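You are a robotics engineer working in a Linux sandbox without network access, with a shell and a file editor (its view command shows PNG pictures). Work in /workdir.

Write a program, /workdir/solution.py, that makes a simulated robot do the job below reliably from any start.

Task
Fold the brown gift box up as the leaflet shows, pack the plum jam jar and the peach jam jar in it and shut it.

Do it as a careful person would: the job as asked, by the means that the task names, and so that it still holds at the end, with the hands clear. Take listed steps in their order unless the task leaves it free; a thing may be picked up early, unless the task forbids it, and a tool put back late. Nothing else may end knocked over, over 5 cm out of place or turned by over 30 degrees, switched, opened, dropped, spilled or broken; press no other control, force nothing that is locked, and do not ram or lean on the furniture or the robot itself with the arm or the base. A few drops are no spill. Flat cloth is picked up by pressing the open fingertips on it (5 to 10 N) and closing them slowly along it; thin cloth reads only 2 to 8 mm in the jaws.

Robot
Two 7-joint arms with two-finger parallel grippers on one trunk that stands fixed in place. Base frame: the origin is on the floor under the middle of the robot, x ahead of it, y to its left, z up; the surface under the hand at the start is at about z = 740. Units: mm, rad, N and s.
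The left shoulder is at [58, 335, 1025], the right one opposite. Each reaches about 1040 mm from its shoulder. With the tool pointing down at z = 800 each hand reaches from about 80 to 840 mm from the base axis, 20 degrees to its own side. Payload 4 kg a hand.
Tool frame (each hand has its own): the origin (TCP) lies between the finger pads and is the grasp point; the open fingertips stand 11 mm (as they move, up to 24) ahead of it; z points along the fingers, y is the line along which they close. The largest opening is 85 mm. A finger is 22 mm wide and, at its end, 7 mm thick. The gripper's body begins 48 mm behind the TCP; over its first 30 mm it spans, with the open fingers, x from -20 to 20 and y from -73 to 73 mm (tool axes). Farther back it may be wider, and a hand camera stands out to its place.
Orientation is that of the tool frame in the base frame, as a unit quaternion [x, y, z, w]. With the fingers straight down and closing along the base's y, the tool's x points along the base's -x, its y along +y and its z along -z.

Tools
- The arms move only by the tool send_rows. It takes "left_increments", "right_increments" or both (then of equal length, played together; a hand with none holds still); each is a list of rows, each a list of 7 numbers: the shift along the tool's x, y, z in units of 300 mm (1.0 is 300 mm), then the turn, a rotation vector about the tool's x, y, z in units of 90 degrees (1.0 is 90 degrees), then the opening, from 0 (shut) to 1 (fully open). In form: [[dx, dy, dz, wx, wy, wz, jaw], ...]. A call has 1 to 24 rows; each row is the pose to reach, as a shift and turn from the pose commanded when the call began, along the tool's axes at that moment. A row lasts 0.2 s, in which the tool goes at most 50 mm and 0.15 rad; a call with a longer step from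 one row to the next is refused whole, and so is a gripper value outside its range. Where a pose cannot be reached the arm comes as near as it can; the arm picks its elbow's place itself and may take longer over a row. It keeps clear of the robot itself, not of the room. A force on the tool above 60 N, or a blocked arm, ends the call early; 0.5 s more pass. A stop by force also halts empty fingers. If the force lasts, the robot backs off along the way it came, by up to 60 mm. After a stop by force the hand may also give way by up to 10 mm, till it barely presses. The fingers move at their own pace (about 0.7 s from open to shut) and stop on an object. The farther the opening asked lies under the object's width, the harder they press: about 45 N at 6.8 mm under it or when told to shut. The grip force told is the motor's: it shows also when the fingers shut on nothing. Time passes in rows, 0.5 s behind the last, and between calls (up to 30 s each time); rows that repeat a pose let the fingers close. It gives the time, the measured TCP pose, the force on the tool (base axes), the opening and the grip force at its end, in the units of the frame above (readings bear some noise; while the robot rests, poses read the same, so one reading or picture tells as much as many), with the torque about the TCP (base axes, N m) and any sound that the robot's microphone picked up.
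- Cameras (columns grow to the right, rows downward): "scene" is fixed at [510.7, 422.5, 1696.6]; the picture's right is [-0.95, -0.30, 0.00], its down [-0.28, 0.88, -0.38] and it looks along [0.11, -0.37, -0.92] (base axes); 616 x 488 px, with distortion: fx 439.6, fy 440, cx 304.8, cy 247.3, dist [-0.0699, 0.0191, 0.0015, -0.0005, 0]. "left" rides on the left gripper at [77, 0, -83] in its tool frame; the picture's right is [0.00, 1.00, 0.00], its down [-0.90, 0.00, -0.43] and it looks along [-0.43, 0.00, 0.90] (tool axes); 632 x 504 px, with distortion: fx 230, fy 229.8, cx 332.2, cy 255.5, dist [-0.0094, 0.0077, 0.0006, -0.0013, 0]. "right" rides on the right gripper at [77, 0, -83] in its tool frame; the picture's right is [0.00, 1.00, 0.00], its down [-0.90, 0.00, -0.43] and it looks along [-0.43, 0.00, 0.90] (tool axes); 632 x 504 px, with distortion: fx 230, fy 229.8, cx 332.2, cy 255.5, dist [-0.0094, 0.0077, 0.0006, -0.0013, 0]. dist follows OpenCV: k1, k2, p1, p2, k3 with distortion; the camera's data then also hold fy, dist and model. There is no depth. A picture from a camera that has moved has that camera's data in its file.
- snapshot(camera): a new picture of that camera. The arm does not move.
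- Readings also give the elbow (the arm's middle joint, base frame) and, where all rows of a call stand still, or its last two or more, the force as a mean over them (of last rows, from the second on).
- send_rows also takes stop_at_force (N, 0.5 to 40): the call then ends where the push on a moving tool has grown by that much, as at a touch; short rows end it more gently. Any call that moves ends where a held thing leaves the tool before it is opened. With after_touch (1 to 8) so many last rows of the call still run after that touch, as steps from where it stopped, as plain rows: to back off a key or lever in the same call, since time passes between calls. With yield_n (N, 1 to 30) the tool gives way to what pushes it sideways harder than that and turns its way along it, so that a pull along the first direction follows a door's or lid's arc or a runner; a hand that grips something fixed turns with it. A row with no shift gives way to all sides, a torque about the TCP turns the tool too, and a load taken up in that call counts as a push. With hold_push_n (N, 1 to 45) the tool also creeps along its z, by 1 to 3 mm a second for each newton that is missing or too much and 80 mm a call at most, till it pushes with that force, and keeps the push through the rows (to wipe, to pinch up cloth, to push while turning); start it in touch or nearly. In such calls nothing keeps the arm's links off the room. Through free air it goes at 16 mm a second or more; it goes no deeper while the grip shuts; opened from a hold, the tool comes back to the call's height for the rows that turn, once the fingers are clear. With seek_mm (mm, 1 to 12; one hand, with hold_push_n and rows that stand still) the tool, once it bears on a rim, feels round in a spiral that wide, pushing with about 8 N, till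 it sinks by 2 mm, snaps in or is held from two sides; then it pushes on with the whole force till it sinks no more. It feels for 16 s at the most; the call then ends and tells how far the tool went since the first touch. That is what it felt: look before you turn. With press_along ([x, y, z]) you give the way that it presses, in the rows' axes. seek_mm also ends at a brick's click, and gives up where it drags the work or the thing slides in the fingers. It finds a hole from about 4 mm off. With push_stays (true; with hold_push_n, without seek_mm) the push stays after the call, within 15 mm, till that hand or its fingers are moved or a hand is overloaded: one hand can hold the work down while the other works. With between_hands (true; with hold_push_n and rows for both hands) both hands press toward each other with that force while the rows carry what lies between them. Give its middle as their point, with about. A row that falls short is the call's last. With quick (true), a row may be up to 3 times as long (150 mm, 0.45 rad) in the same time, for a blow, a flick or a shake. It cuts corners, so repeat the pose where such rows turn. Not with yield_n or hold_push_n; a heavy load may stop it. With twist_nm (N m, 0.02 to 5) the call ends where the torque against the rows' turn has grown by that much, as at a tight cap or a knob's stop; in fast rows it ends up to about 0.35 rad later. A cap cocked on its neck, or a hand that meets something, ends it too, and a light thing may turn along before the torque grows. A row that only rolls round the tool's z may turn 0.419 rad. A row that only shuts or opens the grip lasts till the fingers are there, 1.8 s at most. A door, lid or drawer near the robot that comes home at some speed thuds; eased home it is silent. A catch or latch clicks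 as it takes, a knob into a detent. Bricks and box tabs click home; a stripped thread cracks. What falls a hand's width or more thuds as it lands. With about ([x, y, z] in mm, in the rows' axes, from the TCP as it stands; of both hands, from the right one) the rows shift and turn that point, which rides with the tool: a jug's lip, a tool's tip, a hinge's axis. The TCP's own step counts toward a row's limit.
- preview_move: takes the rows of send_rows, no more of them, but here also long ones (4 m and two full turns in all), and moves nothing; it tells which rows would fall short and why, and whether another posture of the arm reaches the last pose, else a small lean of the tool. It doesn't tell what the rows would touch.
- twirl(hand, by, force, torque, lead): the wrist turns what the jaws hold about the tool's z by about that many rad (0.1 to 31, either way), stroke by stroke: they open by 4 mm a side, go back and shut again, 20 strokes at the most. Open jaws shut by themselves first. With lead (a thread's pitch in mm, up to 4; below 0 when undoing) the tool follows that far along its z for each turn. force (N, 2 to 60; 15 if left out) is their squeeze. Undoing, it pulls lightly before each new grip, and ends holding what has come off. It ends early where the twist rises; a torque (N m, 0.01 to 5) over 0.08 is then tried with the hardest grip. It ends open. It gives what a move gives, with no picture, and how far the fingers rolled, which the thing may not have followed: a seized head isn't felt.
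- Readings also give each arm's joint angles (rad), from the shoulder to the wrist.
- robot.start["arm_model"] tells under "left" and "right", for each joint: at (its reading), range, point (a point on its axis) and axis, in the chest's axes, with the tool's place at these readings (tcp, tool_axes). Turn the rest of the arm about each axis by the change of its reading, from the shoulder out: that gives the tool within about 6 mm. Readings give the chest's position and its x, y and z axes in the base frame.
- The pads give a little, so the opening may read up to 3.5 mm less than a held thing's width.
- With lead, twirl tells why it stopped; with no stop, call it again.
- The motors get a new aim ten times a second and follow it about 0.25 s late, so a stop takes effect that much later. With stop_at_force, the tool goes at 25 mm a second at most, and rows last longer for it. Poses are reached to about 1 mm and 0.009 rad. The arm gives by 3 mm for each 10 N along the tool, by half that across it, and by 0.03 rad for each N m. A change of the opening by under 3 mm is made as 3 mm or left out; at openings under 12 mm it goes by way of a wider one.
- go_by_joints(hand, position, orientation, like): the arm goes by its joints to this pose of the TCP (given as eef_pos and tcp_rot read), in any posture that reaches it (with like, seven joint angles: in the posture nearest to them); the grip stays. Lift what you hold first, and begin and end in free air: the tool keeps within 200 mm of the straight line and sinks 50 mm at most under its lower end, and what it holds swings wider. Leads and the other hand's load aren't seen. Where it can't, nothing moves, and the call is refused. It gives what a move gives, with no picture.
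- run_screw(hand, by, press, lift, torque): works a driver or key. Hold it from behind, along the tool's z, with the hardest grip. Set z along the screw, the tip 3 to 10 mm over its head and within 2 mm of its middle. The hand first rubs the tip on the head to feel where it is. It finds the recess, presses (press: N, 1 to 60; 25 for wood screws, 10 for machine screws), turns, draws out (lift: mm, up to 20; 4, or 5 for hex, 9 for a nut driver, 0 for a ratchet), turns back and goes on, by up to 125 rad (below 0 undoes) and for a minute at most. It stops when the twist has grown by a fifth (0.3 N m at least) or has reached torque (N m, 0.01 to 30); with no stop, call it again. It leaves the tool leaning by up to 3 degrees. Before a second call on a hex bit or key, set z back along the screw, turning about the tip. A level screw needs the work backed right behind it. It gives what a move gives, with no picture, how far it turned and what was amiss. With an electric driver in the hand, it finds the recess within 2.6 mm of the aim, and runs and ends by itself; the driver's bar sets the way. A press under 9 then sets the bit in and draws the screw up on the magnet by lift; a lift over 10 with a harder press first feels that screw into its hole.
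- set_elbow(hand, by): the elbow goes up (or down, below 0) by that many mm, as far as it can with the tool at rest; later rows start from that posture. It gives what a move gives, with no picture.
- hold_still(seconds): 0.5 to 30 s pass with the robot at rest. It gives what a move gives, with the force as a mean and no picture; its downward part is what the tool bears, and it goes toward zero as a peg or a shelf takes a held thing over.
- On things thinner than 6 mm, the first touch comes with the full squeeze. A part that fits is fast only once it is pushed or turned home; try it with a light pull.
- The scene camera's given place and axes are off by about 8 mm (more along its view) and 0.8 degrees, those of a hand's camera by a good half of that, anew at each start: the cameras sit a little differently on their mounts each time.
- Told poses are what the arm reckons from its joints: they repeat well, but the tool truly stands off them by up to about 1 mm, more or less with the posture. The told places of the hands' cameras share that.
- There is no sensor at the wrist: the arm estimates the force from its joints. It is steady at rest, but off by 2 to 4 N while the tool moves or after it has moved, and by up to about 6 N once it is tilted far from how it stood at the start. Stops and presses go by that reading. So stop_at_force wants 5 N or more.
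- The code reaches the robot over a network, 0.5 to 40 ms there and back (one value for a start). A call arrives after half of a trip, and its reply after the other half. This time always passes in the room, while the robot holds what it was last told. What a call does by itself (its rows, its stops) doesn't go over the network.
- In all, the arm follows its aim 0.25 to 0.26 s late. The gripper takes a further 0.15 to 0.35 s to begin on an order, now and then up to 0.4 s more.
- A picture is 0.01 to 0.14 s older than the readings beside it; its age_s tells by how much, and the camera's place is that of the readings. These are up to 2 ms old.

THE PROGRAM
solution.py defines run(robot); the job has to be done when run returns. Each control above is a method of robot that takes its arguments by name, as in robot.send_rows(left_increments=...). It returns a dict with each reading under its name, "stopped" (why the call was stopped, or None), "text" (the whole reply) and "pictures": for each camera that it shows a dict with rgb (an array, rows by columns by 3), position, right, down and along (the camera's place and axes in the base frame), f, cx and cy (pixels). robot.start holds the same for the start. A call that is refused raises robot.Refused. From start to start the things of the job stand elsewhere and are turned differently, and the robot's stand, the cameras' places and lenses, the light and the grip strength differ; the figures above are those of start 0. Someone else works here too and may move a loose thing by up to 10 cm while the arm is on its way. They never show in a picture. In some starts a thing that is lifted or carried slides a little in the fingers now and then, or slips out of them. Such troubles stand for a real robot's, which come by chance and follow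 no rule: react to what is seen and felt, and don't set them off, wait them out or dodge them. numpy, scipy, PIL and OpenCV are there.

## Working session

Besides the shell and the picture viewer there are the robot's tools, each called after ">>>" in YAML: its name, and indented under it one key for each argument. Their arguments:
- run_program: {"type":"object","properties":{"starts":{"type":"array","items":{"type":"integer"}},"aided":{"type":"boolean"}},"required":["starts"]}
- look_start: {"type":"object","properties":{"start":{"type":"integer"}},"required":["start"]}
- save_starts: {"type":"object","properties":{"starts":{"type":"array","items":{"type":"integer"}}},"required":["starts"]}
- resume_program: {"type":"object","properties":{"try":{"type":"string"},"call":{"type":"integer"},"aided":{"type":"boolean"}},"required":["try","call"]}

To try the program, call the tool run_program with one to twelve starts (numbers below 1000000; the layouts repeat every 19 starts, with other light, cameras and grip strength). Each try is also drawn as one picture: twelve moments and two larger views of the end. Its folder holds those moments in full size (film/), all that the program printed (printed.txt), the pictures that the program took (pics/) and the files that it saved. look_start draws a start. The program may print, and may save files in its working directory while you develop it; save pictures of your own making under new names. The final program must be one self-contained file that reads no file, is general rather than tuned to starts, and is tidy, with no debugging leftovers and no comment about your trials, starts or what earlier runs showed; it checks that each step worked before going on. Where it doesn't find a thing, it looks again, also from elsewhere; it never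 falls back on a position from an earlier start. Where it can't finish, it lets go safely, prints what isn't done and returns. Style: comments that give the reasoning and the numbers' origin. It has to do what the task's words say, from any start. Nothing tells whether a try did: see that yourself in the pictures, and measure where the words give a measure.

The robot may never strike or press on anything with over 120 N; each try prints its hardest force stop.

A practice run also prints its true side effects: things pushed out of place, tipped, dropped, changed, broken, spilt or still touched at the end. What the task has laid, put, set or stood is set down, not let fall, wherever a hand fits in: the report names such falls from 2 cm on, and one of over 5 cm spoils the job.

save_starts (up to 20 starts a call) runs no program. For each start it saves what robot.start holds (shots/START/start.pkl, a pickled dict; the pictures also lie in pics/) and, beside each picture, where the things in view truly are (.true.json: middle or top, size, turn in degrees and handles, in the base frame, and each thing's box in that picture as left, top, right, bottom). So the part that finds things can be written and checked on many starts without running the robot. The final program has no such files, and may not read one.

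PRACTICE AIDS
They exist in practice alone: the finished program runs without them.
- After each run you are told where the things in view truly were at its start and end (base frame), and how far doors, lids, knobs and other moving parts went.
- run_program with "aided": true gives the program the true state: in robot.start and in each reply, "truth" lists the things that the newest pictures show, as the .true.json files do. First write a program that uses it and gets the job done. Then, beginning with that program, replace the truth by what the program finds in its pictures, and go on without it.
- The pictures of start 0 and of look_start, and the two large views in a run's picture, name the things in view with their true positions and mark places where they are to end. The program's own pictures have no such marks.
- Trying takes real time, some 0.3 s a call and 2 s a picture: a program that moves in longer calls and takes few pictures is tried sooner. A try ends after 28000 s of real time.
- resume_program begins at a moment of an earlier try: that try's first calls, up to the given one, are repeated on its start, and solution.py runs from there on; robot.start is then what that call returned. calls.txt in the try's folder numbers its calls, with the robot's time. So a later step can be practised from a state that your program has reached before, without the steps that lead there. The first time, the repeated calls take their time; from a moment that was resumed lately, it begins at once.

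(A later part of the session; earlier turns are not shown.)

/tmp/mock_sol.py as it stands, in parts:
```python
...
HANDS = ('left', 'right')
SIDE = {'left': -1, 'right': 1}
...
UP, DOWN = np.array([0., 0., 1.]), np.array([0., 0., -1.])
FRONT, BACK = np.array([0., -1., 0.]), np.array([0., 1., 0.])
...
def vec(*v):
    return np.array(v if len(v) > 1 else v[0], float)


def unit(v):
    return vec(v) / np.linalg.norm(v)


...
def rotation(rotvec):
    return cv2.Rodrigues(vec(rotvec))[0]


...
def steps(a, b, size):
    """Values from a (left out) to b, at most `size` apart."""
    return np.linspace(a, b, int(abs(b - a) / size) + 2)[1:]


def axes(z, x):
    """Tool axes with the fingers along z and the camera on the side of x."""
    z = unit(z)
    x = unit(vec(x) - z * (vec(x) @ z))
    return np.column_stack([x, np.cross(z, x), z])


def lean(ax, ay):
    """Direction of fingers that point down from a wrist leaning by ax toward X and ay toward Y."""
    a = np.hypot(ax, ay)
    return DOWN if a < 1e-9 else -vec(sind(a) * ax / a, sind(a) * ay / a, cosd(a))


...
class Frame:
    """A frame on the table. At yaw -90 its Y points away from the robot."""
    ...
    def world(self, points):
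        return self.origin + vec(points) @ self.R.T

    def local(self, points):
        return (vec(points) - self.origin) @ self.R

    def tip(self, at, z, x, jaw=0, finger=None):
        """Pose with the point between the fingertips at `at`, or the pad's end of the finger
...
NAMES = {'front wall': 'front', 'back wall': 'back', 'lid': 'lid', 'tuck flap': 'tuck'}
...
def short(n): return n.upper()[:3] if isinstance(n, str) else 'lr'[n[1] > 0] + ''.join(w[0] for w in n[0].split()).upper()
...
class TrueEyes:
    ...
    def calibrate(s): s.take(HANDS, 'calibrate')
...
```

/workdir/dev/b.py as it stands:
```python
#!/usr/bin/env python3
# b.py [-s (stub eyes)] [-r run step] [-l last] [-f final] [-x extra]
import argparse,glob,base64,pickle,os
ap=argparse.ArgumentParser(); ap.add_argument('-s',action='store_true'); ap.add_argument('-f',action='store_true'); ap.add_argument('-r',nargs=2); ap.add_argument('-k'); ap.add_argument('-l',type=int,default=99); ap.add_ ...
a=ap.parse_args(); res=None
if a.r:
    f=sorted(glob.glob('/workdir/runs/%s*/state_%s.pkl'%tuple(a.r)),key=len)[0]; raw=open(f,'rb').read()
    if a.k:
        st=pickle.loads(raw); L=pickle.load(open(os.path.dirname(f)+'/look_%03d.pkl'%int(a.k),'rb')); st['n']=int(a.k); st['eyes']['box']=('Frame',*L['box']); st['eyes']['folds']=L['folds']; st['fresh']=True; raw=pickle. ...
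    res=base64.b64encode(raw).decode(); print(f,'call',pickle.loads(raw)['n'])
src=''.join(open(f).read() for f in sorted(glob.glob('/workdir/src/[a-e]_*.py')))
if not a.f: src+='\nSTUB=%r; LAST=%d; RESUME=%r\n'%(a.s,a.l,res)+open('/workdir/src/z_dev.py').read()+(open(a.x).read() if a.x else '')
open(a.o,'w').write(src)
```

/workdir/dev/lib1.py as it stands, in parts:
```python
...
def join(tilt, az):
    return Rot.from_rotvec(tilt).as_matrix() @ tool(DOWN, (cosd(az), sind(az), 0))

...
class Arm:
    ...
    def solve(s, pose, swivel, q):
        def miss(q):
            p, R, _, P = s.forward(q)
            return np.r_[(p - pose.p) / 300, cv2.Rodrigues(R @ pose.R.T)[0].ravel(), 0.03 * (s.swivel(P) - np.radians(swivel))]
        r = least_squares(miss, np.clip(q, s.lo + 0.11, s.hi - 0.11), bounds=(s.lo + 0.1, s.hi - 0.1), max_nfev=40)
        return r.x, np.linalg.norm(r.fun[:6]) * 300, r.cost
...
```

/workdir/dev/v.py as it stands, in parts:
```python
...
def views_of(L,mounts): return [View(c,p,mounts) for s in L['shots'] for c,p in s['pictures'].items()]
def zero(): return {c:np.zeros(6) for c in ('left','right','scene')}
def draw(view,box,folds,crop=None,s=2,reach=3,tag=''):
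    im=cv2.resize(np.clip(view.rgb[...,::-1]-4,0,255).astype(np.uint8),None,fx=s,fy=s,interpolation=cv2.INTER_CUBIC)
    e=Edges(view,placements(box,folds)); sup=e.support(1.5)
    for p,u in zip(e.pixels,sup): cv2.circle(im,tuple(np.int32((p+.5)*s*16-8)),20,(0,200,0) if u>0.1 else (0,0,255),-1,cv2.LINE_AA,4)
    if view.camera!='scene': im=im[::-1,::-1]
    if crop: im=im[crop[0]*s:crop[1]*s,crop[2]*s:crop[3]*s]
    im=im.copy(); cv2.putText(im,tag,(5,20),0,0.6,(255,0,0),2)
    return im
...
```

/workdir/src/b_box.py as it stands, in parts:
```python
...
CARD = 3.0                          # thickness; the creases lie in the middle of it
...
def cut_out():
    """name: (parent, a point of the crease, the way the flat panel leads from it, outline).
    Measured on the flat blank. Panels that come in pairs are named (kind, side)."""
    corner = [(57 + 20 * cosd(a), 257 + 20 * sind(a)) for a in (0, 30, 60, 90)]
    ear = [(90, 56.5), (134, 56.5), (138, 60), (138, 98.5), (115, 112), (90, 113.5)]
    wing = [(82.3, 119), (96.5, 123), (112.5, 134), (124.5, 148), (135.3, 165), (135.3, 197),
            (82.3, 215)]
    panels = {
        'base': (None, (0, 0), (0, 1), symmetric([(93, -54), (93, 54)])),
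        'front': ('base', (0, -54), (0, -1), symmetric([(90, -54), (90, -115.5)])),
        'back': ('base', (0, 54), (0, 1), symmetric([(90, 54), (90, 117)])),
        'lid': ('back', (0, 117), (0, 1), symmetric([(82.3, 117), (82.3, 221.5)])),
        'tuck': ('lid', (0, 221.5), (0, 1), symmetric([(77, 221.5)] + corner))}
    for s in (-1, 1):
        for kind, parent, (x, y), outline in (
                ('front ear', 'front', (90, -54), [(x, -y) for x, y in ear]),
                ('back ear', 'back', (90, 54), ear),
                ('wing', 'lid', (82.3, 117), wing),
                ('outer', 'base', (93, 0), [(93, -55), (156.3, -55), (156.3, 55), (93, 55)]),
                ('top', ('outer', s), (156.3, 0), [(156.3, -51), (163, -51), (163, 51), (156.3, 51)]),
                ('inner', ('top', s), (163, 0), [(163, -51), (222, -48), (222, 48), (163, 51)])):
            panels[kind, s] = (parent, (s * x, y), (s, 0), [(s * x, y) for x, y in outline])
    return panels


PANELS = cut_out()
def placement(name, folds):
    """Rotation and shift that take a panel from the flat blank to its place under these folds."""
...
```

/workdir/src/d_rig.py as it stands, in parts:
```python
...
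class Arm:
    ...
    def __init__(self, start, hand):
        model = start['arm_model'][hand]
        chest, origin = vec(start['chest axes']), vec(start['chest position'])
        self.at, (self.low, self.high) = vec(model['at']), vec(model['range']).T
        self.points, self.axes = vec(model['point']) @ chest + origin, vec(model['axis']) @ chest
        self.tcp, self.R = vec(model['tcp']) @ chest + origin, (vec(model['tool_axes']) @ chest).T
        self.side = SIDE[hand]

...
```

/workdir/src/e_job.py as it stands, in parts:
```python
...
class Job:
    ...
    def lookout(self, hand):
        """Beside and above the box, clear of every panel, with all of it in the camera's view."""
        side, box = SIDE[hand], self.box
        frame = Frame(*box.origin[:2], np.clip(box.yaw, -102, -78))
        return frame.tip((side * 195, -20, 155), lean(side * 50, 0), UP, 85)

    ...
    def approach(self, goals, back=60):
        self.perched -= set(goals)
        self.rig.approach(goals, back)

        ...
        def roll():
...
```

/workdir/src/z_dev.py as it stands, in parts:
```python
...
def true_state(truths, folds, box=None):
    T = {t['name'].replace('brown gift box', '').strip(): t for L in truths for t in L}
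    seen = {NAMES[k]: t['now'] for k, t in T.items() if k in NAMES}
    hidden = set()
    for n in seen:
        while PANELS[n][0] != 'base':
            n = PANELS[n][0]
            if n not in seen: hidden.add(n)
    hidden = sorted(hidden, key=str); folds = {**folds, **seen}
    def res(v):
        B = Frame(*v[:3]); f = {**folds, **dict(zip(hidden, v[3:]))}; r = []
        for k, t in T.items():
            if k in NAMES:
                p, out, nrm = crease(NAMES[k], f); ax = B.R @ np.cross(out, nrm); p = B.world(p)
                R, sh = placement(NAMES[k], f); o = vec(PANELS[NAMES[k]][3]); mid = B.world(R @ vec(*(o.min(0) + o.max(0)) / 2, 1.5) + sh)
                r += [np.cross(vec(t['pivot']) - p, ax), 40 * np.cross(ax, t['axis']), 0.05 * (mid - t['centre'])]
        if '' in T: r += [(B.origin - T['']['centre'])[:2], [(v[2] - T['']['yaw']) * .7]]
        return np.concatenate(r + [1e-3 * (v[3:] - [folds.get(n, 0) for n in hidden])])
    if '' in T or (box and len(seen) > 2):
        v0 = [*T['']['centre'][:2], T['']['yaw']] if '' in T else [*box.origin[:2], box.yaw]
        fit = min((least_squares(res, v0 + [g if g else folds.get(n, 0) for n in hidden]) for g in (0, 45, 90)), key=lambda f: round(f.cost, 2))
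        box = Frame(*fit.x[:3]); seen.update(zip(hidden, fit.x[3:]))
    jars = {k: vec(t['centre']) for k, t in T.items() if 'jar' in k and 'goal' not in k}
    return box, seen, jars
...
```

View /workdir/view/a.png

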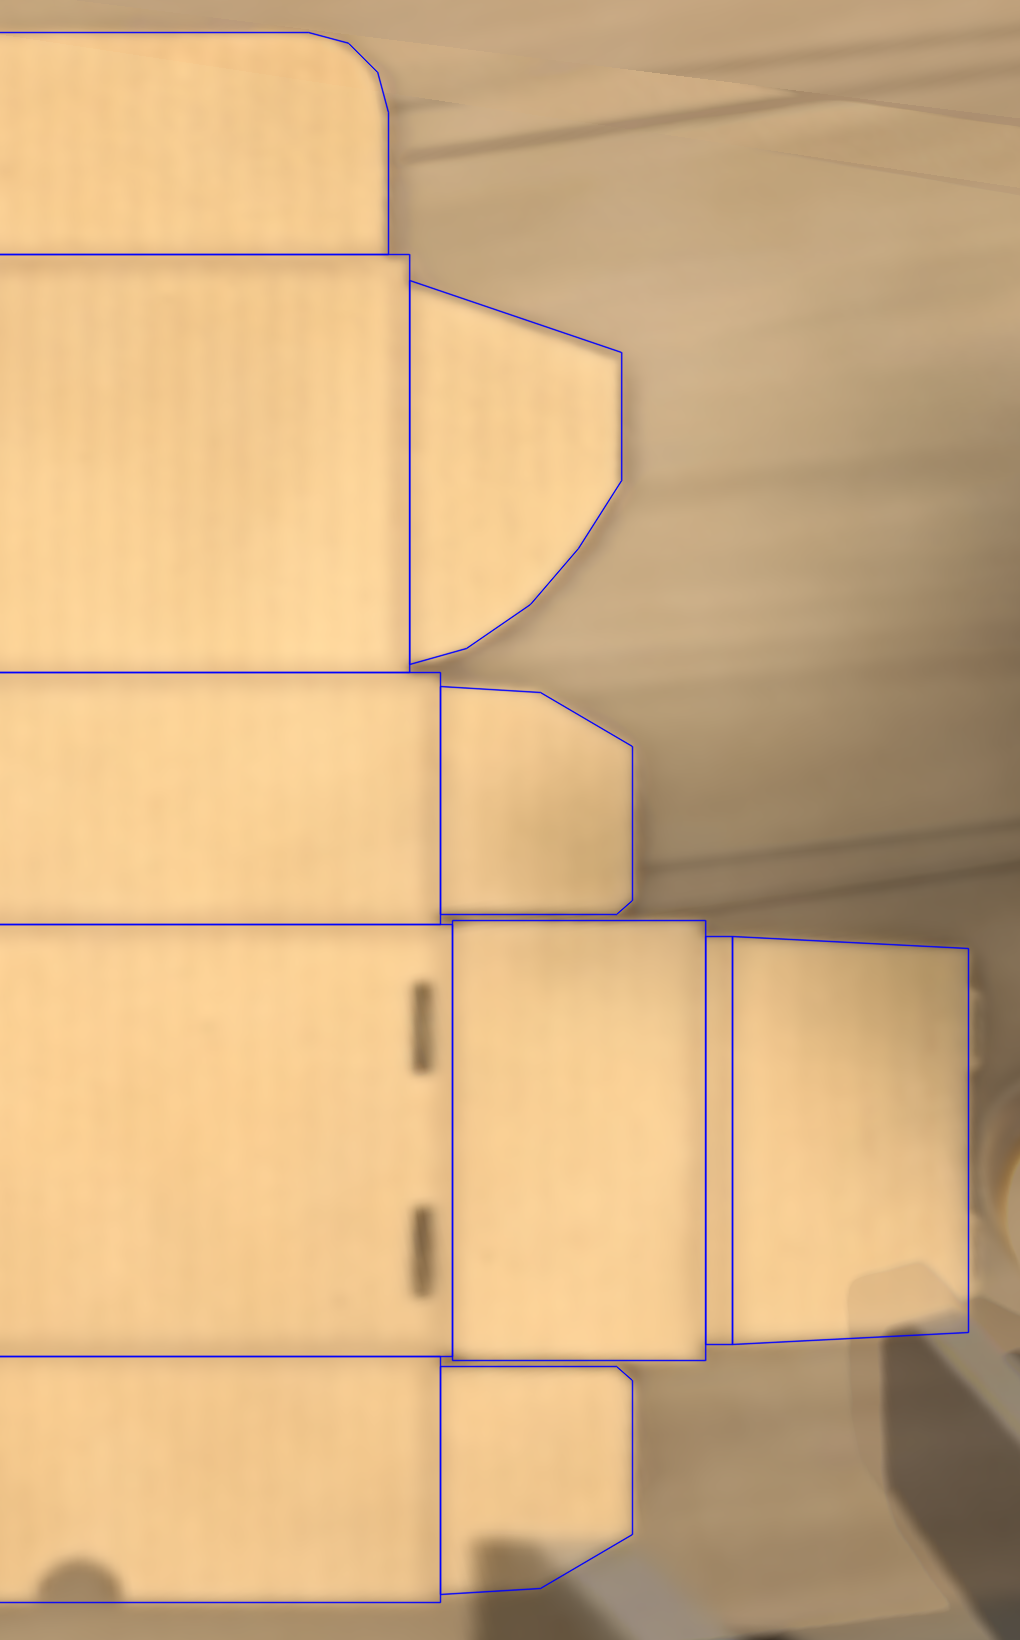

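```bash
cd /workdir && python3 - <<'E'
s=open('src/b_box.py').read()
s=s.replace("""    wing = [(82.3, 119), (96.5, 123), (112.5, 134), (124.5, 148), (135.3, 165), (135.3, 197),
            (82.3, 215)]""","""    wing = [(82.3, 119), (96.5, 122.7), (112.7, 133.5), (125, 147.7), (135, 164.5), (135, 195.5),
            (82.3, 213.3)]""")
s=s.replace("(138, 98.5), (115, 112), (90, 113.5)]","(138, 98.3), (115, 112.2), (90, 114)]")
open('src/b_box.py','w').write(s)
E
cat > src/c_fit.py <<'E'
# --------------------------------------------------------------- fitting the box to pictures

# How card differs from the table in a picture's two channels, and how much such steps scatter.
LEVEL_CARD, UPRIGHT_CARD, SCATTER = vec(0.08, 0.22), vec(0.42, -0.35), vec(0.06, 0.12)


class View:
    """A picture freed of lens distortion, in two channels: tan, log(red / blue), and light,
    log(brightness). Steps in them do not depend on a camera's gain or colour cast. `mount` is
    how the camera sits off its told place: a shift and a turn in its own axes."""

    def __init__(self, picture, mount):
        self.mount = mount
        self.K = vec([picture['f'], 0, picture['cx']], [0, picture['fy'], picture['cy']], [0, 0, 1])
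        self.position = vec(picture['position'])
        self.R = vec([picture[k] for k in ('right', 'down', 'along')]).T
        rgb = cv2.undistort(np.float32(picture['rgb']), self.K, vec(picture['dist']))
        self.rgb = cv2.GaussianBlur(rgb, (0, 0), 0.7) + 4
        self.channels = np.log(np.dstack([self.rgb[..., 0] / self.rgb[..., 2], self.rgb.mean(2)]))
        self.blurred = cv2.GaussianBlur(self.channels, (0, 0), 1.5)

    @property
    def eye(self):
        return self.position + self.R @ self.mount[:3]

    def project(self, points):
        p = (points - self.eye) @ (self.R @ rotation(np.radians(self.mount[3:])) @ self.K.T)
        return p[..., :2] / np.maximum(p[..., 2:], 1e-3)


def read(image, pixels):
    """An image's values at a table of pixels; not a number outside it."""
    return cv2.remap(image, np.float32(pixels), None, cv2.INTER_LINEAR, borderValue=(np.nan,) * 4)


class Outline:
    """Points 6 mm apart round all panels of the flat blank, and the panels' borders as lines."""

    def __init__(self):
        rows, self.borders = [], np.zeros((len(PANELS), 10, 3))
        for k, (_, _, _, corners) in enumerate(PANELS.values()):
            corners = vec(corners)
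            for i, (a, b) in enumerate(zip(corners, np.roll(corners, -1, 0))):
                out = unit((b - a)[::-1] * (1, -1))
                out *= np.sign(out @ (a - corners.mean(0)))
                self.borders[k, i] = *out, -out @ a
                n = int(np.linalg.norm(b - a) / 6)
                rows += [(k, *(a + (b - a) * (j + 1) / (n + 1)), *out) for j in range(n)]
        rows = vec(rows)
        self.panel = rows[:, 0].astype(int)
        self.points = np.c_[rows[:, 1:3], np.full(len(rows), CARD / 2)]
        self.outward = np.c_[rows[:, 3:], np.zeros(len(rows))]


OUTLINE = Outline()


def placements(box, folds):
    """Rotations and shifts of all panels, in the base frame."""
    Rs, shifts = zip(*[placement(name, folds) for name in PANELS])
    return box.R @ vec(Rs), box.world(shifts)


def placed(places, panel, points):
    return np.einsum('nij,nj->ni', places[0][panel], points) + places[1][panel]


class Edges:
    """The points of the outline at which a camera ought to see a step, and those steps."""

    def __init__(self, view, places):
        (Rs, shifts), panel = places, OUTLINE.panel
        eyes = np.einsum('pji,pj->pi', Rs, view.eye - shifts) - CARD / 2 * UP

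        def seen_beside(offset):
            """Which panel the ray past each point meets first (-1: none), and how far along."""
            rays = (placed(places, panel, OUTLINE.points + offset * OUTLINE.outward) - view.eye) @ Rs
            depth = -eyes[:, None, 2] / (rays[..., 2] + 1e-9)
            hits = eyes[:, None] + depth[..., None] * rays + UP
            within = (OUTLINE.borders @ hits.transpose(0, 2, 1)).max(1) <= 0
            depth = np.where(within & (depth > 0), depth, np.inf)
            return np.where(np.isfinite(depth.min(0)), depth.argmin(0), -1), depth.min(0)

        facing = np.sign(eyes[:, 2])
        level = np.clip(facing * Rs[:, 2, 2], 0, 1)[:, None]
        looks = np.vstack([UPRIGHT_CARD + level * (LEVEL_CARD - UPRIGHT_CARD), [0, 0]])
        behind, depth = seen_beside(2)
        step = (looks[panel] - looks[behind]) / SCATTER
        strength = np.linalg.norm(step, axis=1)
        # Inside corners are left out (depth under 1): soft shadows blur them.
        keep = (seen_beside(-2)[0] == panel) & (strength > 1) & (depth > 1)

        self.view, self.panel = view, panel[keep]
        self.points = (OUTLINE.points + CARD / 2 * facing[panel, None] * UP)[keep]
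        self.mix = step[keep] / SCATTER / strength[keep, None] ** 2
        self.pixels = view.project(self.placed(places))
        outward = OUTLINE.outward[keep]
        along, out = [view.project(placed(places, self.panel, self.points + d)) - self.pixels
                      for d in (np.cross(outward, UP), outward)]
        length = np.linalg.norm(along, axis=1) + 1e-9
        across = along[:, ::-1] * (1, -1) / length[:, None]
        width = (across * out).sum(1)
        self.across = across * np.sign(width)[:, None]
        # Foreshortened edges and faces that are seen edge-on count for less.
        inside = ((self.pixels > 3) & (self.pixels < vec(view.rgb.shape[1::-1]) - 4)).all(1)
        self.worth = np.minimum(length / 0.7, 1) * np.minimum(np.abs(width) / 0.1, 1) * inside

    def placed(self, places):
        return placed(places, self.panel, self.points)

    def response(self, image, pixels, width):
        """The steps across sets of pixels, as shares of those foreseen."""
        inner, outer = [read(image, pixels + s * width * self.across) for s in (-1, 1)]
        return np.nan_to_num(((inner - outer) * self.mix).sum(-1))

    def votes(self, pixels=None):
        """Up to 1 for a point that lies within some 3 pixels of its step, else 0 or less."""
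        pixels = self.pixels[None] if pixels is None else pixels
        return np.tanh(2 * self.response(self.view.blurred, pixels, 2.5))

    def match(self, reach):
        """Looks across each point for its step. Gives the pixels found, and their weights."""
        offsets = np.arange(-reach, reach + 0.1, 0.25)[:, None]
        response = self.response(self.view.channels, self.pixels + offsets[..., None] * self.across, 1)
        nearest = (np.tanh(2 * response) * np.exp(-0.5 * (offsets / reach) ** 2)).argmax(0)
        response *= np.abs(offsets - offsets[nearest, 0]) <= 2
        peak = response.max(0)
        mass = np.maximum(response - 0.7 * peak, 1e-12)
        found = (mass * offsets).sum(0) / mass.sum(0)
        sure = np.clip((peak - 0.12) / 0.25, 0, 1) * (np.abs(found) < reach - 0.5)
        return self.pixels + found[:, None] * self.across, sure * self.worth


def agreement(views, box, folds):
    """Points that find their step count for a guess, those that find none count against it."""
    places = placements(box, folds)
    return sum((e.votes()[0] - 0.25) @ e.worth for e in (Edges(view, places) for view in views))


def share_seen(views, box, folds, names=PANELS):
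    """The share of these panels' edges that the pictures bear out."""
    found = total = 1e-9
    for view in views:
        edges = Edges(view, placements(box, folds))
        worth = edges.worth * np.isin(edges.panel, [list(PANELS).index(name) for name in names])
        found, total = found + (edges.votes()[0] > 0.35) @ worth, total + worth.sum()
    return found / total


def search_place(views, box, folds, reach, turns, pitch=5, unsure=()):
    """Tries all places on a grid round `box`. Panels that hang on `unsure` folds are left out."""
    def certain(name):
        return name is None or (name not in unsure and certain(PANELS[name][0]))

    offsets = np.arange(-reach, reach + 1, pitch)
    shifts = vec([(x, y, 0) for x in offsets for y in offsets])
    best = -np.inf, box
    for angle in turns:
        frame = Frame(*box.origin[:2], box.yaw + angle)
        places, score = placements(frame, folds), 0
        for view in views:
            edges = Edges(view, places)
            worth = edges.worth * vec([certain(name) for name in PANELS])[edges.panel]
            score += edges.votes(view.project(edges.placed(places) + shifts[:, None])) @ worth
        found = score.max(), Frame(*(frame.origin + shifts[score.argmax()])[:2], frame.yaw)
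        best = max(best, found, key=lambda entry: entry[0])
    return best[1]


def search_folds(views, box, folds, changed):
    """Sweeps each changed fold through its range. Since a panel carries others, the sweeps are
    begun from several guesses. A fold that is hidden comes out square."""
    def score(guess):
        return agreement(views, box, guess) - sum(abs(guess[name] - 90) for name in changed) / 100

    results = []
    for first in ({}, dict.fromkeys(changed, 45), dict.fromkeys(changed, 90))[:3 if len(changed) > 1 else 1]:
        guess = {**folds, **first}
        for name in changed * min(2, len(changed)):
            guess = max(({**guess, name: a} for a in range(-30, 124, 3)), key=score)
        results.append(guess)
    return max(results, key=score)


def refine(views, box, folds, leeway, reaches, mounts=()):
    """Least squares on the distances to the steps found. `leeway` names the folds that are fitted,
    and how far each may be off. The `mounts` are fitted in place."""
    def state(x):
        for k, mount in enumerate(mounts):
            mount[:] = x[3 + len(leeway) + 6 * k:][:6]
        return Frame(*x[:3]), {**folds, **dict(zip(leeway, x[3:]))}

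    def misses(x):
        places = placements(*state(x))
        return np.concatenate([((e.view.project(e.placed(places)) - found) * e.across).sum(1)
                               for e, (found, _) in zip(edges, matches)])

    x = np.concatenate([[*box.origin[:2], box.yaw], [folds[name] for name in leeway], *mounts])
    guess = np.r_[x[:3 + len(leeway)], np.zeros(6 * len(mounts))]
    stiffness = np.r_[20, 20, 10, list(leeway.values()), [5, 5, 7, 0.45, 0.45, 0.45] * len(mounts)] ** -2.0
    for reach in reaches:
        edges = [Edges(view, placements(*state(x))) for view in views]
        matches = [e.match(reach) for e in edges]
        slopes = np.column_stack([(misses(x + nudge) - misses(x - nudge)) / 0.1
                                  for nudge in 0.05 * np.eye(len(x))])
        for _ in range(5):
            miss = misses(x)
            # Neighbouring points err alike, so each counts as good to 1.5 pixels only.
            weight = np.concatenate([m[1] for m in matches]) / 1.5 ** 2 / (1 + (4 * miss / reach) ** 2)
            x = x - np.linalg.solve((slopes.T * weight) @ slopes + np.diag(stiffness),
                                    (slopes.T * weight) @ miss + stiffness * (x - guess))
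    return state(x)
E
sed -i 's/View(c,p,mounts) for s in L\[.shots.\] for c,p in s\[.pictures.\].items()\]/View(p,mounts[c]) for s in L["shots"] for c,p in s["pictures"].items() if c!="scene"]/; s/sup=e.support(1.5)/sup=e.votes()[0]-.25/; s/if view.camera!=.scene.: im=/im=/' dev/v.py
cat > dev/v5.py <<'E'
exec(open('/workdir/dev/v.py').read())
def err(box,T): T=Frame(*T); return np.r_[T.local(box.origin)[:2],box.yaw-T.yaw]
for run in sys.argv[1:]:
    Ls=looks(run); mounts=zero(); flat={n:0. for n in PANELS if n!='base'}
    V=views_of(Ls[0][1],mounts); t=time.time()
    box=search_place(V[:2],Frame(520,100,-70),flat,176,range(-80,80,4),8); print('coarse',err(box,Ls[0][1]['box']),time.time()-t)
    box,_=refine(V,box,flat,{},(14,8,4,3),[mounts['left'],mounts['right']]); print('survey',err(box,Ls[0][1]['box']),mounts['left'],mounts['right'])
    V+=views_of(Ls[1][1],mounts)
    box,_=refine(V,box,flat,{},(8,4,3,3),[mounts['left'],mounts['right']]); print('calib ',err(box,Ls[1][1]['box']),mounts['left'],mounts['right'],[round(share_seen([v],box,flat),2) for v in V],time.time()-t)
    pickle.dump(mounts,open('/tmp/m_%s.pkl'%run,'wb'))
    folds=flat
    for n,L in Ls[2:]:
        if L['tag']!='look': continue
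        V=views_of(L,mounts); t=time.time(); ch=list(L['changed'])
        if np.abs(err(Frame(*L['prior'][0]),prev)).max()>1e-6 if n!=Ls[2][0] else True: box=Frame(*L['prior'][0])
        box=search_place(V,box,folds,25,range(-12,13,2),5 if ch else 5,ch); t1=time.time()-t
        box,_=refine(V,box,folds,{},(4,)) if not ch else (box,0)
        if ch: folds=search_folds(V,box,folds,ch)
        t2=time.time()-t
        box,folds=refine(V,box,folds,{k:10 if k in ch else 3 for k in folds},(6,4,3,3))
        prev=L['box']
        print('%3d %s err %s sh %.2f t %.1f %.1f %.1f'%(n,len(V),err(box,L['box']),share_seen(V,box,folds),t1,t2,time.time()-t),' '.join('%s%s=%.0f/%s'%('*'*(k in ch),short(k),a,'%.0f'%L['seen'][k] if k in L['seen'] else '?') for k,a in folds.items() if k in ch or (k in L['seen'] and abs(a-L['seen'][k])>2.5)))
E
python3 dev/v5.py 048_start1 048_start10
```

```text
coarse [-1.24 -3.15 -0.95] 3.2642719745635986
survey [ 1.12 -0.62 -0.07] [-0.14 -0.54  7.93  0.01 -0.17 -0.03] [ 0.86 -3.15 11.44 -0.07  0.08  0.3 ]
calib  [ 0.56 -0.39 -0.05] [ 2.45  0.14  8.09  0.06 -0.34 -0.13] [-2.09 -1.34 13.06  0.19  0.4   0.33] [np.float64(0.98), np.float64(0.98), np.float64(0.93), np.float64(0.93), np.float64(0.99), np.float64(0.99)] 3.5983662605285645
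 21 2 err [ 0.69 -1.6  -0.06] sh 0.98 t 0.1 0.1 0.2 
 27 2 err [ 0.83 -1.88 -0.06] sh 0.98 t 0.1 0.1 0.2 
 37 2 err [ 0.84 -1.53  0.03] sh 0.98 t 0.1 0.2 0.4 *FRO=79/80
 47 2 err [ 0.98 -1.3   0.03] sh 0.97 t 0.1 0.2 0.4 *lBE=56/62
 57 2 err [ 0.76 -1.16  0.09] sh 0.87 t 0.1 2.0 2.1 *BAC=88/88 *lBE=7/7 rBE=-0/-18
 63 1 err [ 1.64 -1.06 -0.13] sh 0.67 t 0.1 0.2 0.3 *FRO=106/88
 70 1 err [ 1.65 -0.62 -0.  ] sh 0.58 t 0.1 0.1 0.3 FRO=108/89 BAC=82/78 rFE=2/-1 *rBE=80/?
 80 1 err [ 1.49 -0.97 -0.07] sh 0.78 t 0.1 0.2 0.3 FRO=108/88 *rFE=86/84
 88 1 err [ 1.58 -1.19 -0.12] sh 0.78 t 0.1 0.2 0.3 FRO=107/88 *BAC=88/88 rFE=87/84
 96 1 err [-0.75 -0.93 -0.08] sh 0.69 t 0.1 0.1 0.2 FRO=107/89 rFE=87/90 rBE=82/90
104 1 err [-0.26 -0.87  0.04] sh 0.69 t 0.1 0.2 0.3 FRO=106/89 lFE=2/-1 *lBE=90/? rFE=86/90 rBE=83/90
111 1 err [-0.45 -1.12  0.06] sh 0.74 t 0.1 0.2 0.3 FRO=106/89 *lFE=95/? rFE=86/90 rBE=84/90
123 1 err [ 0.32 -1.18  0.38] sh 0.69 t 0.1 1.7 1.8 FRO=105/89 *lO=85/90 *lT=16/82 *lI=41/? rFE=87/90 rBE=85/90 rO=1/6
130 1 err [ 1.66 -1.03  0.06] sh 0.75 t 0.1 1.2 1.3 FRO=107/89 lFE=95/90 lO=85/90 lT=16/82 lI=41/98 *rFE=86/? *rBE=80/?
146 1 err [-0.   -0.11 -0.13] sh 0.73 t 0.1 1.8 1.9 FRO=107/89 lFE=95/90 lBE=92/90 lO=85/90 lT=16/83 lI=41/98 *rO=86/90 *rT=11/83 *rI=10/?
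150 2 err [ 0.28 -0.19 -0.03] sh 0.63 t 0.1 0.1 0.3 FRO=108/89 LID=-2/1 lFE=95/90 lBE=94/90 lO=85/90 lT=17/82 lI=40/97 rBE=83/90 rO=85/90 rT=11/83 rI=10/96
163 2 err [ 0.25 -0.17 -0.01] sh 0.61 t 0.1 0.1 0.3 FRO=108/89 LID=-2/1 lFE=95/90 lBE=94/90 lO=85/90 lT=18/82 lI=40/97 rBE=84/90 rO=85/90 rT=11/83 rI=10/96
173 2 err [ 0.18 -0.25  0.07] sh 0.61 t 0.1 0.1 0.2 FRO=108/89 lFE=95/90 lBE=95/90 lO=85/90 lT=18/82 lI=39/97 rBE=84/90 rO=85/90 rT=11/83 rI=9/96
178 1 err [ 1.82 -7.28 -5.13] sh 0.52 t 0.1 0.1 0.2 FRO=107/90 lO=86/90 lT=18/82 rBE=84/90 rO=85/90 rT=11/83 rI=9/96
187 1 err [-0.03 -0.26  0.23] sh 0.70 t 0.1 0.2 0.3 FRO=103/89 *TUC=83/82 lW=-3/0 lO=85/90 lT=19/82 rBE=84/90 rO=85/90 rT=11/83 rI=9/96
194 1 err [-0.38 -0.89  0.48] sh 0.76 t 0.1 0.2 0.3 FRO=101/89 *lW=89/87 lO=85/90 lT=19/82 rBE=85/90 rO=85/90 rT=11/83 rI=9/96
197 2 err [ 0.24 -0.29  0.07] sh 0.77 t 0.1 0.1 0.2 FRO=100/89 lFE=95/90 lBE=95/90 lO=85/90 lT=20/82 lI=39/97 rBE=85/90 rW=-4/-0 rO=86/90 rT=10/83 rI=8/96
202 1 err [-0.23 -0.59 -0.09] sh 0.78 t 0.1 0.1 0.2 FRO=102/89 TUC=84/80 lFE=95/90 lBE=96/90 lO=85/90 lT=20/82 lI=39/97 rW=-5/-0 rO=85/90 rT=10/83
209 1 err [-0.13 -0.37 -0.09] sh 0.80 t 0.1 0.2 0.3 FRO=102/89 TUC=84/80 lFE=95/90 lBE=96/90 lO=85/90 lT=20/82 lI=39/97 *rW=59/87 rO=85/90 rT=10/83
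213 2 err [-0.19 -0.53  0.13] sh 0.78 t 0.1 0.1 0.3 FRO=101/90 lFE=95/90 lBE=97/90 lO=85/90 lT=20/82 lI=39/97 rBE=85/90 rW=60/87 rO=85/90 rT=10/83 rI=9/96
224 2 err [ 0.45 -1.5   0.2 ] sh 0.59 t 0.1 2.1 2.2 FRO=101/90 *LID=91/91 *TUC=-17/? lFE=95/90 lBE=97/90 lO=85/90 lT=21/82 lI=39/97 rBE=85/90 rW=60/89 rO=86/90 rT=10/83 rI=9/96
coarse [0.47 1.26 0.45] 3.318312883377075
survey [-0.42  0.65  0.1 ] [ 3.91 -2.15  8.42  0.18 -0.02 -0.09] [ 2.85 -0.15 -1.72  0.16 -0.08 -0.06]
calib  [-0.64  0.41  0.13] [ 5.12 -2.03  8.11  0.22 -0.04 -0.23] [-1.15  0.78 -0.26  0.34  0.38 -0.09] [np.float64(0.99), np.float64(0.98), np.float64(0.99), np.float64(0.98), np.float64(0.99), np.float64(0.98)] 3.6421146392822266
 17 2 err [-0.89 -0.01  0.34] sh 0.98 t 0.1 0.1 0.3 lBE=3/0
 30 2 err [-0.93 -0.45  0.52] sh 0.98 t 0.1 0.3 0.4 *FRO=79/80 lBE=4/0
 40 2 err [-0.93 -0.18  0.48] sh 0.97 t 0.1 0.3 0.4 *lBE=58/62
 50 2 err [-0.34 -0.32  0.25] sh 0.85 t 0.1 2.1 2.2 *BAC=88/88 *lBE=6/7 rBE=-0/-17
 56 1 err [-1.26  0.6   0.29] sh 0.75 t 0.1 0.2 0.3 *FRO=76/88 rT=-1/4
 63 1 err [-1.45  0.5   0.06] sh 0.84 t 0.1 0.2 0.3 *rBE=81/? rT=-1/-6
 70 1 err [-1.39  0.54  0.04] sh 0.87 t 0.1 0.2 0.3 *rFE=85/82
 80 1 err [-1.17  0.31  0.28] sh 0.86 t 0.1 0.1 0.3 *BAC=88/88 rFE=85/82
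 90 1 err [-0.91 -0.75  0.26] sh 0.82 t 0.1 0.1 0.2 rFE=85/90 rBE=82/90
 97 1 err [-0.7  -0.7   0.15] sh 0.84 t 0.1 0.1 0.3 *lBE=92/? rFE=85/90 rBE=84/90
104 1 err [-0.54 -1.14  0.32] sh 0.88 t 0.1 0.1 0.3 *lFE=90/? rFE=86/90 rBE=85/90
116 1 err [ 0.79 -0.04  0.41] sh 0.80 t 0.1 1.9 2.0 *lO=90/90 *lT=47/81 *lI=92/? rFE=86/90 rBE=86/90 rO=2/6
123 1 err [-0.86  0.58  0.2 ] sh 0.90 t 0.1 1.3 1.4 lT=47/82 lI=92/99 *rFE=86/? *rBE=79/?
137 1 err [-2.71  1.07 -0.17] sh 0.79 t 0.1 1.8 1.9 lT=48/82 lI=92/99 *rO=89/90 *rT=47/81 *rI=90/?
141 2 err [ 0.25 -0.26  0.44] sh 0.77 t 0.1 0.1 0.3 lT=50/82 lI=94/98 rFE=86/90 rBE=81/90 rO=92/90 rT=49/81 rI=92/98
154 2 err [ 0.25 -0.47  0.29] sh 0.81 t 0.1 0.1 0.3 lT=50/82 lI=94/98 rFE=86/90 rBE=82/90 rO=92/90 rT=52/81 rI=94/98
164 2 err [ 0.32 -0.5   0.32] sh 0.79 t 0.1 0.1 0.3 lT=52/82 lI=95/98 rFE=86/90 rBE=82/90 rO=93/90 rT=53/81 rI=94/98
169 1 err [0.71 0.12 0.65] sh 0.73 t 0.1 0.1 0.2 lT=51/82 rFE=86/90 rBE=82/90 rO=96/90 rT=53/81 rI=94/98
177 1 err [1.06 0.42 0.53] sh 0.80 t 0.1 0.2 0.3 *TUC=86/84 lW=-4/0 lT=51/82 rFE=86/90 rBE=82/90 rO=96/90 rT=52/81 rI=92/98
184 1 err [0.58 0.25 0.55] sh 0.86 t 0.1 0.2 0.3 *lW=46/87 lT=51/82 rFE=86/90 rBE=82/90 rO=96/90 rT=52/81 rI=92/98
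187 2 err [-0.43  0.35  0.76] sh 0.77 t 0.1 0.1 0.3 BAC=93/90 LID=-4/-1 lW=47/87 lT=53/82 lI=95/98 rFE=86/90 rBE=83/90 rW=-3/-0 rO=96/90 rT=50/81 rI=91/98
192 1 err [-2.95  0.98  0.04] sh 0.88 t 0.1 0.1 0.2 LID=-3/-1 TUC=87/82 lW=47/87 lO=94/90 lT=54/82 lI=95/98 rW=-5/-0 rT=52/81
199 1 err [-3.25  1.05 -0.09] sh 0.87 t 0.1 0.2 0.3 TUC=87/83 lW=47/87 lO=95/90 lT=54/82 lI=94/98 *rW=66/88 rT=52/81
203 2 err [-0.3  -0.08  0.58] sh 0.86 t 0.1 0.1 0.3 BAC=93/90 LID=-4/-1 lW=45/87 lT=56/82 lI=95/98 rFE=86/90 rBE=85/90 rW=66/88 rT=52/81 rI=91/98
213 2 err [-3.26  0.11  0.31] sh 0.74 t 0.1 2.1 2.2 *LID=114/92 *TUC=14/? lW=45/89 lO=93/90 lT=59/82 lI=95/98 rFE=86/90 rBE=85/90 rW=66/89 rT=52/81 rI=92/98
```

```bash
cd /workdir && python3 - <<'E'
s=open('src/c_fit.py').read()
s=s.replace("""        self.points = (OUTLINE.points + CARD / 2 * facing[panel, None] * UP)[keep]
""","""        # Where a dark cut edge shows beside an upright face, the step lies at the far face.
        cut_shows = ((eyes[panel] - OUTLINE.points) * OUTLINE.outward).sum(1) > 0
        cut_dark = (Rs[panel, 2] * OUTLINE.outward).sum(1) < 0.7
        face = facing[panel] * np.where(cut_shows & cut_dark & (level[panel, 0] < 0.7), -1, 1)
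        self.points = (OUTLINE.points + CARD / 2 * face[:, None] * UP)[keep]
        self.keep, self.cut = keep, cut_shows[keep]
""")
open('src/c_fit.py','w').write(s)
E
cat > dev/v6.py <<'E'
exec(open('/workdir/dev/v.py').read())
import collections
acc=collections.defaultdict(list)
for run in ('048_start1','048_start10'):
    Ls=looks(run); mounts=zero()
    data=[(v,placements(Frame(*L['box']),L['folds'])) for n,L in Ls[2:6] if n<50 for v in views_of(L,mounts)]
    for reach in (14,8,4,2,2):
        E=[(Edges(v,p),p) for v,p in data]; M=[e.match(reach) for e,p in E]
        def res(x):
            for k,c in enumerate(('left','right')): mounts[c][:]=x[6*k:6*k+6]
            return np.concatenate([((e.view.project(e.placed(p))-m)*e.across).sum(1)*s for (e,p),(m,s) in zip(E,M)]+[x/np.tile([5,5,5,.45,.45,.45],2)*.3])
        f=least_squares(res,np.r_[mounts['left'],mounts['right']],loss='cauchy',f_scale=reach/4); res(f.x)
    pickle.dump(mounts,open('/tmp/t_%s.pkl'%run,'wb')); print(mounts)
    for n,L in Ls[3:]:
        if L['tag']!='look': continue
        for v in views_of(L,mounts):
            p=placements(Frame(*L['box']),L['folds']); e=Edges(v,p); m,s=e.match(4)
            r=((m-e.pixels)*e.across).sum(1); out=OUTLINE.outward[e.keep]
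            dist=np.linalg.norm(e.placed(p)-v.eye,axis=1)
            for i,k in enumerate(e.panel):
                nm=list(PANELS)[k]; kind=nm if isinstance(nm,str) else nm[0]
                if nm!='base' and nm not in L['seen'] or e.worth[i]<.3: continue
                lev=abs(p[0][k][2,2])>.7
                if lev and p[1][k][2]<745 and abs(p[0][k][2,2]-1)<.02: continue
                o=out[i]*(np.sign(e.points[i,0]) if abs(e.points[i,0])>50 else 1,1,1)
                ins=(p[0][k][:,2]@(v.eye-e.placed(p)[i]))>0
                acc[kind,'%.1f %.1f'%(o[0]+0,o[1]+0),'level' if lev else 'up','in' if ins else 'out','cut' if e.cut[i] else '-', round(L['folds'].get(nm,0)/90)].append((r[i]*dist[i]/230,s[i]/e.worth[i]))
for k,a in sorted(acc.items()):
    a=vec(a); h=a[:,1]>0.5
    if len(a)>25: print(*k,len(a),'found %.2f'%h.mean(),'bias %.2f sd %.2f'%(np.median(a[h,0]),a[h,0].std()) if h.any() else '')
E
python3 dev/v6.py
```

```text
{'left': array([ 2.59, -1.15,  7.73, -0.27, -0.66, -0.13]), 'right': array([-0.97, -2.66, 14.46,  0.1 ,  0.52,  0.3 ]), 'scene': array([0., 0., 0., 0., 0., 0.])}
{'left': array([ 4.71, -2.09,  8.82,  0.17, -0.24,  0.06]), 'right': array([-2.17,  1.  ,  0.55,  0.06,  0.4 ,  0.21]), 'scene': array([0., 0., 0., 0., 0., 0.])}
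back 0.0 1.0 up in cut 1 101 found 0.45 bias -1.20 sd 2.33
back ear 0.0 -1.0 up in - 0 98 found 0.51 bias -0.30 sd 0.50
back ear 0.0 -1.0 up in - 1 56 found 0.86 bias 1.90 sd 2.86
back ear 0.0 -1.0 up in cut 1 28 found 0.64 bias 0.56 sd 0.95
back ear 0.1 1.0 up in cut 0 57 found 0.77 bias 0.95 sd 0.72
back ear 0.1 1.0 up in cut 1 32 found 1.00 bias -0.39 sd 0.54
back ear 0.5 0.9 up in cut 0 33 found 1.00 bias 0.09 sd 0.92
back ear 0.5 0.9 up in cut 1 32 found 1.00 bias 0.99 sd 0.27
back ear 1.0 0.0 up in - 0 60 found 0.98 bias -0.09 sd 0.82
back ear 1.0 0.0 up in cut 1 72 found 0.53 bias -2.04 sd 3.04
front 0.0 -1.0 up in cut 1 1950 found 0.96 bias -0.09 sd 1.31
front 0.0 -1.0 up out cut 1 30 found 0.87 bias -0.94 sd 2.72
front 0.0 1.0 up out - 1 30 found 0.83 bias -0.01 sd 0.40
front ear -1.0 0.0 up in - 1 50 found 1.00 bias -1.22 sd 0.66
front ear -1.0 0.0 up out - 1 36 found 1.00 bias -0.78 sd 0.32
front ear 0.0 1.0 up in - 0 262 found 0.46 bias 0.83 sd 1.38
front ear 0.0 1.0 up in - 1 82 found 0.77 bias 1.44 sd 2.64
front ear 0.0 1.0 up out - 1 28 found 1.00 bias -1.35 sd 0.42
front ear 0.1 -1.0 up in cut 0 152 found 0.86 bias 0.69 sd 1.00
front ear 0.1 -1.0 up in cut 1 32 found 1.00 bias 0.35 sd 0.79
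front ear 0.5 -0.9 up in cut 0 76 found 0.99 bias -0.09 sd 0.75
front ear 0.5 -0.9 up in cut 1 32 found 0.28 bias -1.90 sd 1.43
front ear 1.0 0.0 up in - 0 114 found 0.63 bias 0.98 sd 2.20
front ear 1.0 0.0 up in - 1 48 found 0.65 bias -2.28 sd 3.95
front ear 1.0 0.0 up in cut 0 114 found 1.00 bias -0.13 sd 0.39
inner -1.0 0.0 up out cut 1 635 found 0.99 bias -0.97 sd 1.36
inner 1.0 0.0 up out - 1 544 found 0.60 bias 2.98 sd 1.12
lid 0.0 -1.0 level out - 1 108 found 1.00 bias -0.41 sd 0.42
lid 0.0 1.0 level out - 1 108 found 0.91 bias -0.36 sd 0.53
lid 1.0 0.0 level out - 1 68 found 1.00 bias -1.06 sd 0.40
lid 1.0 0.0 level out cut 1 39 found 1.00 bias -0.40 sd 0.36
lid 1.0 0.0 up in - 0 38 found 0.74 bias -0.22 sd 0.68
lid 1.0 0.0 up in cut 0 54 found 0.85 bias -2.25 sd 0.37
outer -1.0 0.0 up out - 1 684 found 1.00 bias -1.02 sd 0.71
outer 0.0 -1.0 up out - 1 380 found 0.86 bias -0.88 sd 0.42
outer 0.0 1.0 up out - 1 380 found 0.95 bias -0.90 sd 0.40
outer 1.0 0.0 up out cut 1 684 found 0.97 bias 1.04 sd 0.25
top -1.0 0.0 level out - 1 630 found 0.80 bias -1.29 sd 0.85
top -1.0 0.0 level out cut 1 646 found 0.97 bias 0.83 sd 0.25
top 0.0 -1.0 level out - 1 76 found 0.50 bias -0.43 sd 0.33
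top 0.0 1.0 level out - 1 64 found 0.80 bias -0.39 sd 2.09
top 1.0 0.0 level out - 1 102 found 0.87 bias 0.84 sd 0.36
top 1.0 0.0 level out cut 1 641 found 0.99 bias 3.95 sd 1.76
tuck 0.0 -1.0 level out - 1 200 found 0.96 bias -2.62 sd 0.45
tuck 0.0 1.0 level out cut 1 150 found 0.41 bias 3.46 sd 0.36
tuck 1.0 0.0 level out - 1 30 found 0.87 bias -3.52 sd 0.77
tuck 1.0 0.0 level out cut 1 40 found 0.95 bias 2.32 sd 0.26
wing -1.0 0.0 up out - 1 150 found 0.95 bias -1.84 sd 0.40
wing -1.0 0.0 up out cut 1 55 found 0.76 bias 2.56 sd 0.40
wing 0.3 -1.0 up in - 0 161 found 0.53 bias 0.17 sd 1.84
wing 0.3 0.9 up in - 0 54 found 0.04 bias -2.46 sd 0.12
wing 0.3 0.9 up in cut 0 576 found 0.80 bias 0.08 sd 0.84
wing 0.6 -0.8 up in - 0 241 found 0.56 bias 0.02 sd 0.42
wing 0.8 -0.7 up in - 0 242 found 0.61 bias -0.36 sd 0.59
wing 0.8 -0.7 up in - 1 30 found 1.00 bias 0.99 sd 1.08
wing 0.8 -0.7 up out - 1 30 found 0.30 bias 0.09 sd 0.14
wing 0.9 -0.5 up in - 0 241 found 0.74 bias -0.09 sd 0.73
wing 0.9 -0.5 up in - 1 30 found 1.00 bias 1.80 sd 0.36
wing 0.9 -0.5 up out - 1 30 found 0.13 bias 0.65 sd 0.94
wing 1.0 0.0 up in - 0 190 found 0.62 bias 0.01 sd 0.93
wing 1.0 0.0 up in cut 0 215 found 1.00 bias -1.47 sd 0.30
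wing 1.0 0.0 up in cut 1 50 found 0.86 bias 1.33 sd 0.44
wing 1.0 0.0 up out cut 1 50 found 0.20 bias 2.64 sd 0.20
```

```bash
cd /workdir && cat > dev/v7.py <<'E'
exec(open('/workdir/dev/v.py').read())
import collections
acc=collections.defaultdict(list)
for run in ('048_start1','048_start10','040_start1','040_start10','043_start10','039_start1','039_start10'):
    for n,L in looks(run):
        if 'seen' not in L: continue
        B=Frame(*L['box'])
        for s in L['shots']:
            for t in s['truth']:
                k=t['name'].replace('brown gift box','').strip()
                if k in NAMES:
                    nm=NAMES[k]; R,sh=placement(nm,L['folds']); kind=nm if isinstance(nm,str) else nm[0]; sx=1 if isinstance(nm,str) else nm[1]
                    par=PANELS[nm][0]; Rp,sp=placement(par,L['folds'])
                    acc[kind,round(t['now']/90)].append(np.r_[(B.local(t['pivot'])-sp)@Rp*(sx,1,1),(B.local(t['centre'])-sh)@R*(sx,1,1),t['now']])
for k,a in sorted(acc.items()):
    nm=k[0] if k[0] in PANELS else (k[0],1); o=vec(PANELS[nm][3])
    print(k,len(a),np.mean(a,0),PANELS[nm][1],(o.min(0)+o.max(0))/2)
E
python3 dev/v7.py
```

```text
('back', 0) 28 [-0.23 54.05  1.14 -0.08 85.82  1.14  0.  ] (0, 54) [ 0.  85.5]
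('back', 1) 65 [-0.   54.    1.51 -0.02 85.6   1.48 86.02] (0, 54) [ 0.  85.5]
('back ear', 0) 179 [ 89.88  83.37   1.42 113.82  81.34   1.5    0.25] (90, 54) [114.    85.25]
('back ear', 1) 102 [ 89.76  86.43   1.47 113.95  84.14   1.48  86.96] (90, 54) [114.    85.25]
('front', 0) 45 [  0.31 -54.17   1.36   0.02 -85.13   1.4    0.01] (0, -54) [  0.   -84.75]
('front', 1) 81 [  0.04 -53.99   1.28   0.04 -85.37   1.5   86.93] (0, -54) [  0.   -84.75]
('front ear', 0) 210 [ 89.85 -86.28   1.45 113.7  -84.23   1.44  -0.59] (90, -54) [114.   -85.25]
('front ear', 1) 99 [ 89.84 -86.51   1.47 113.86 -84.16   1.55  89.12] (90, -54) [114.   -85.25]
('inner', 0) 265 [163.08   0.02   1.55 194.08  -0.     1.51   0.13] (163, 0) [192.5   0. ]
('inner', 1) 76 [162.8   -0.03   1.75 194.27  -0.02   1.79  94.69] (163, 0) [192.5   0. ]
('lid', 0) 80 [ -0.09 116.86   1.43  -0.07 169.59   1.39   0.01] (0, 117) [  0.   169.25]
('outer', 0) 217 [ 93.3   -0.13   1.52 125.04   0.03   1.6    0.27] (93, 0) [124.65   0.  ]
('outer', 1) 83 [ 93.48   0.     1.18 124.5    0.     1.22  89.62] (93, 0) [124.65   0.  ]
('top', 0) 228 [156.37   0.01   1.45 159.85  -0.01   1.57   1.18] (156.3, 0) [159.65   0.  ]
('top', 1) 87 [156.34  -0.01   1.4  159.35  -0.01   1.76  82.19] (156.3, 0) [159.65   0.  ]
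('tuck', 0) 15 [  0.04 221.57   1.21  -0.06 249.74   1.17   0.  ] (0, 221.5) [  0.   249.25]
('tuck', 1) 8 [  0.11 221.52   1.46  -0.18 249.76   1.82  82.23] (0, 221.5) [  0.   249.25]
('wing', 0) 243 [ 82.06 163.91   1.44 105.27 165.75   1.49  -0.01] (82.3, 117) [108.65 166.15]
('wing', 1) 28 [ 81.88 167.63   1.58 105.6  169.98   1.59  87.79] (82.3, 117) [108.65 166.15]
```

```bash
cd /workdir && cat > dev/x2.py <<'E'

def survey(self):
    room = Frame(500, 50)
    self.approach({h: room.tip((SIDE[h] * 380, 0, 250), lean(SIDE[h] * 35, 0), UP, 85) for h in HANDS}, back=0)
    self.eyes.survey()
    near = Frame(*self.box.origin[:2])
    self.approach({h: near.tip((SIDE[h] * 150, -10, 190), lean(SIDE[h] * 22, -14), BACK, 85) for h in HANDS}, back=0)
    self.eyes.calibrate()
    self.approach({h: self.lookout(h) for h in HANDS}, back=0)
    self.eyes.calibrate()
    self.approach({h: near.tip((SIDE[h] * 150, -60, 170), lean(SIDE[h] * 25, -45), UP, 85) for h in HANDS}, back=0)
    self.eyes.calibrate()
STEPS = (survey,) + STEPS[1:]
E
python3 dev/b.py -s -l 2 -x dev/x2.py
```

```text
(no output)
```

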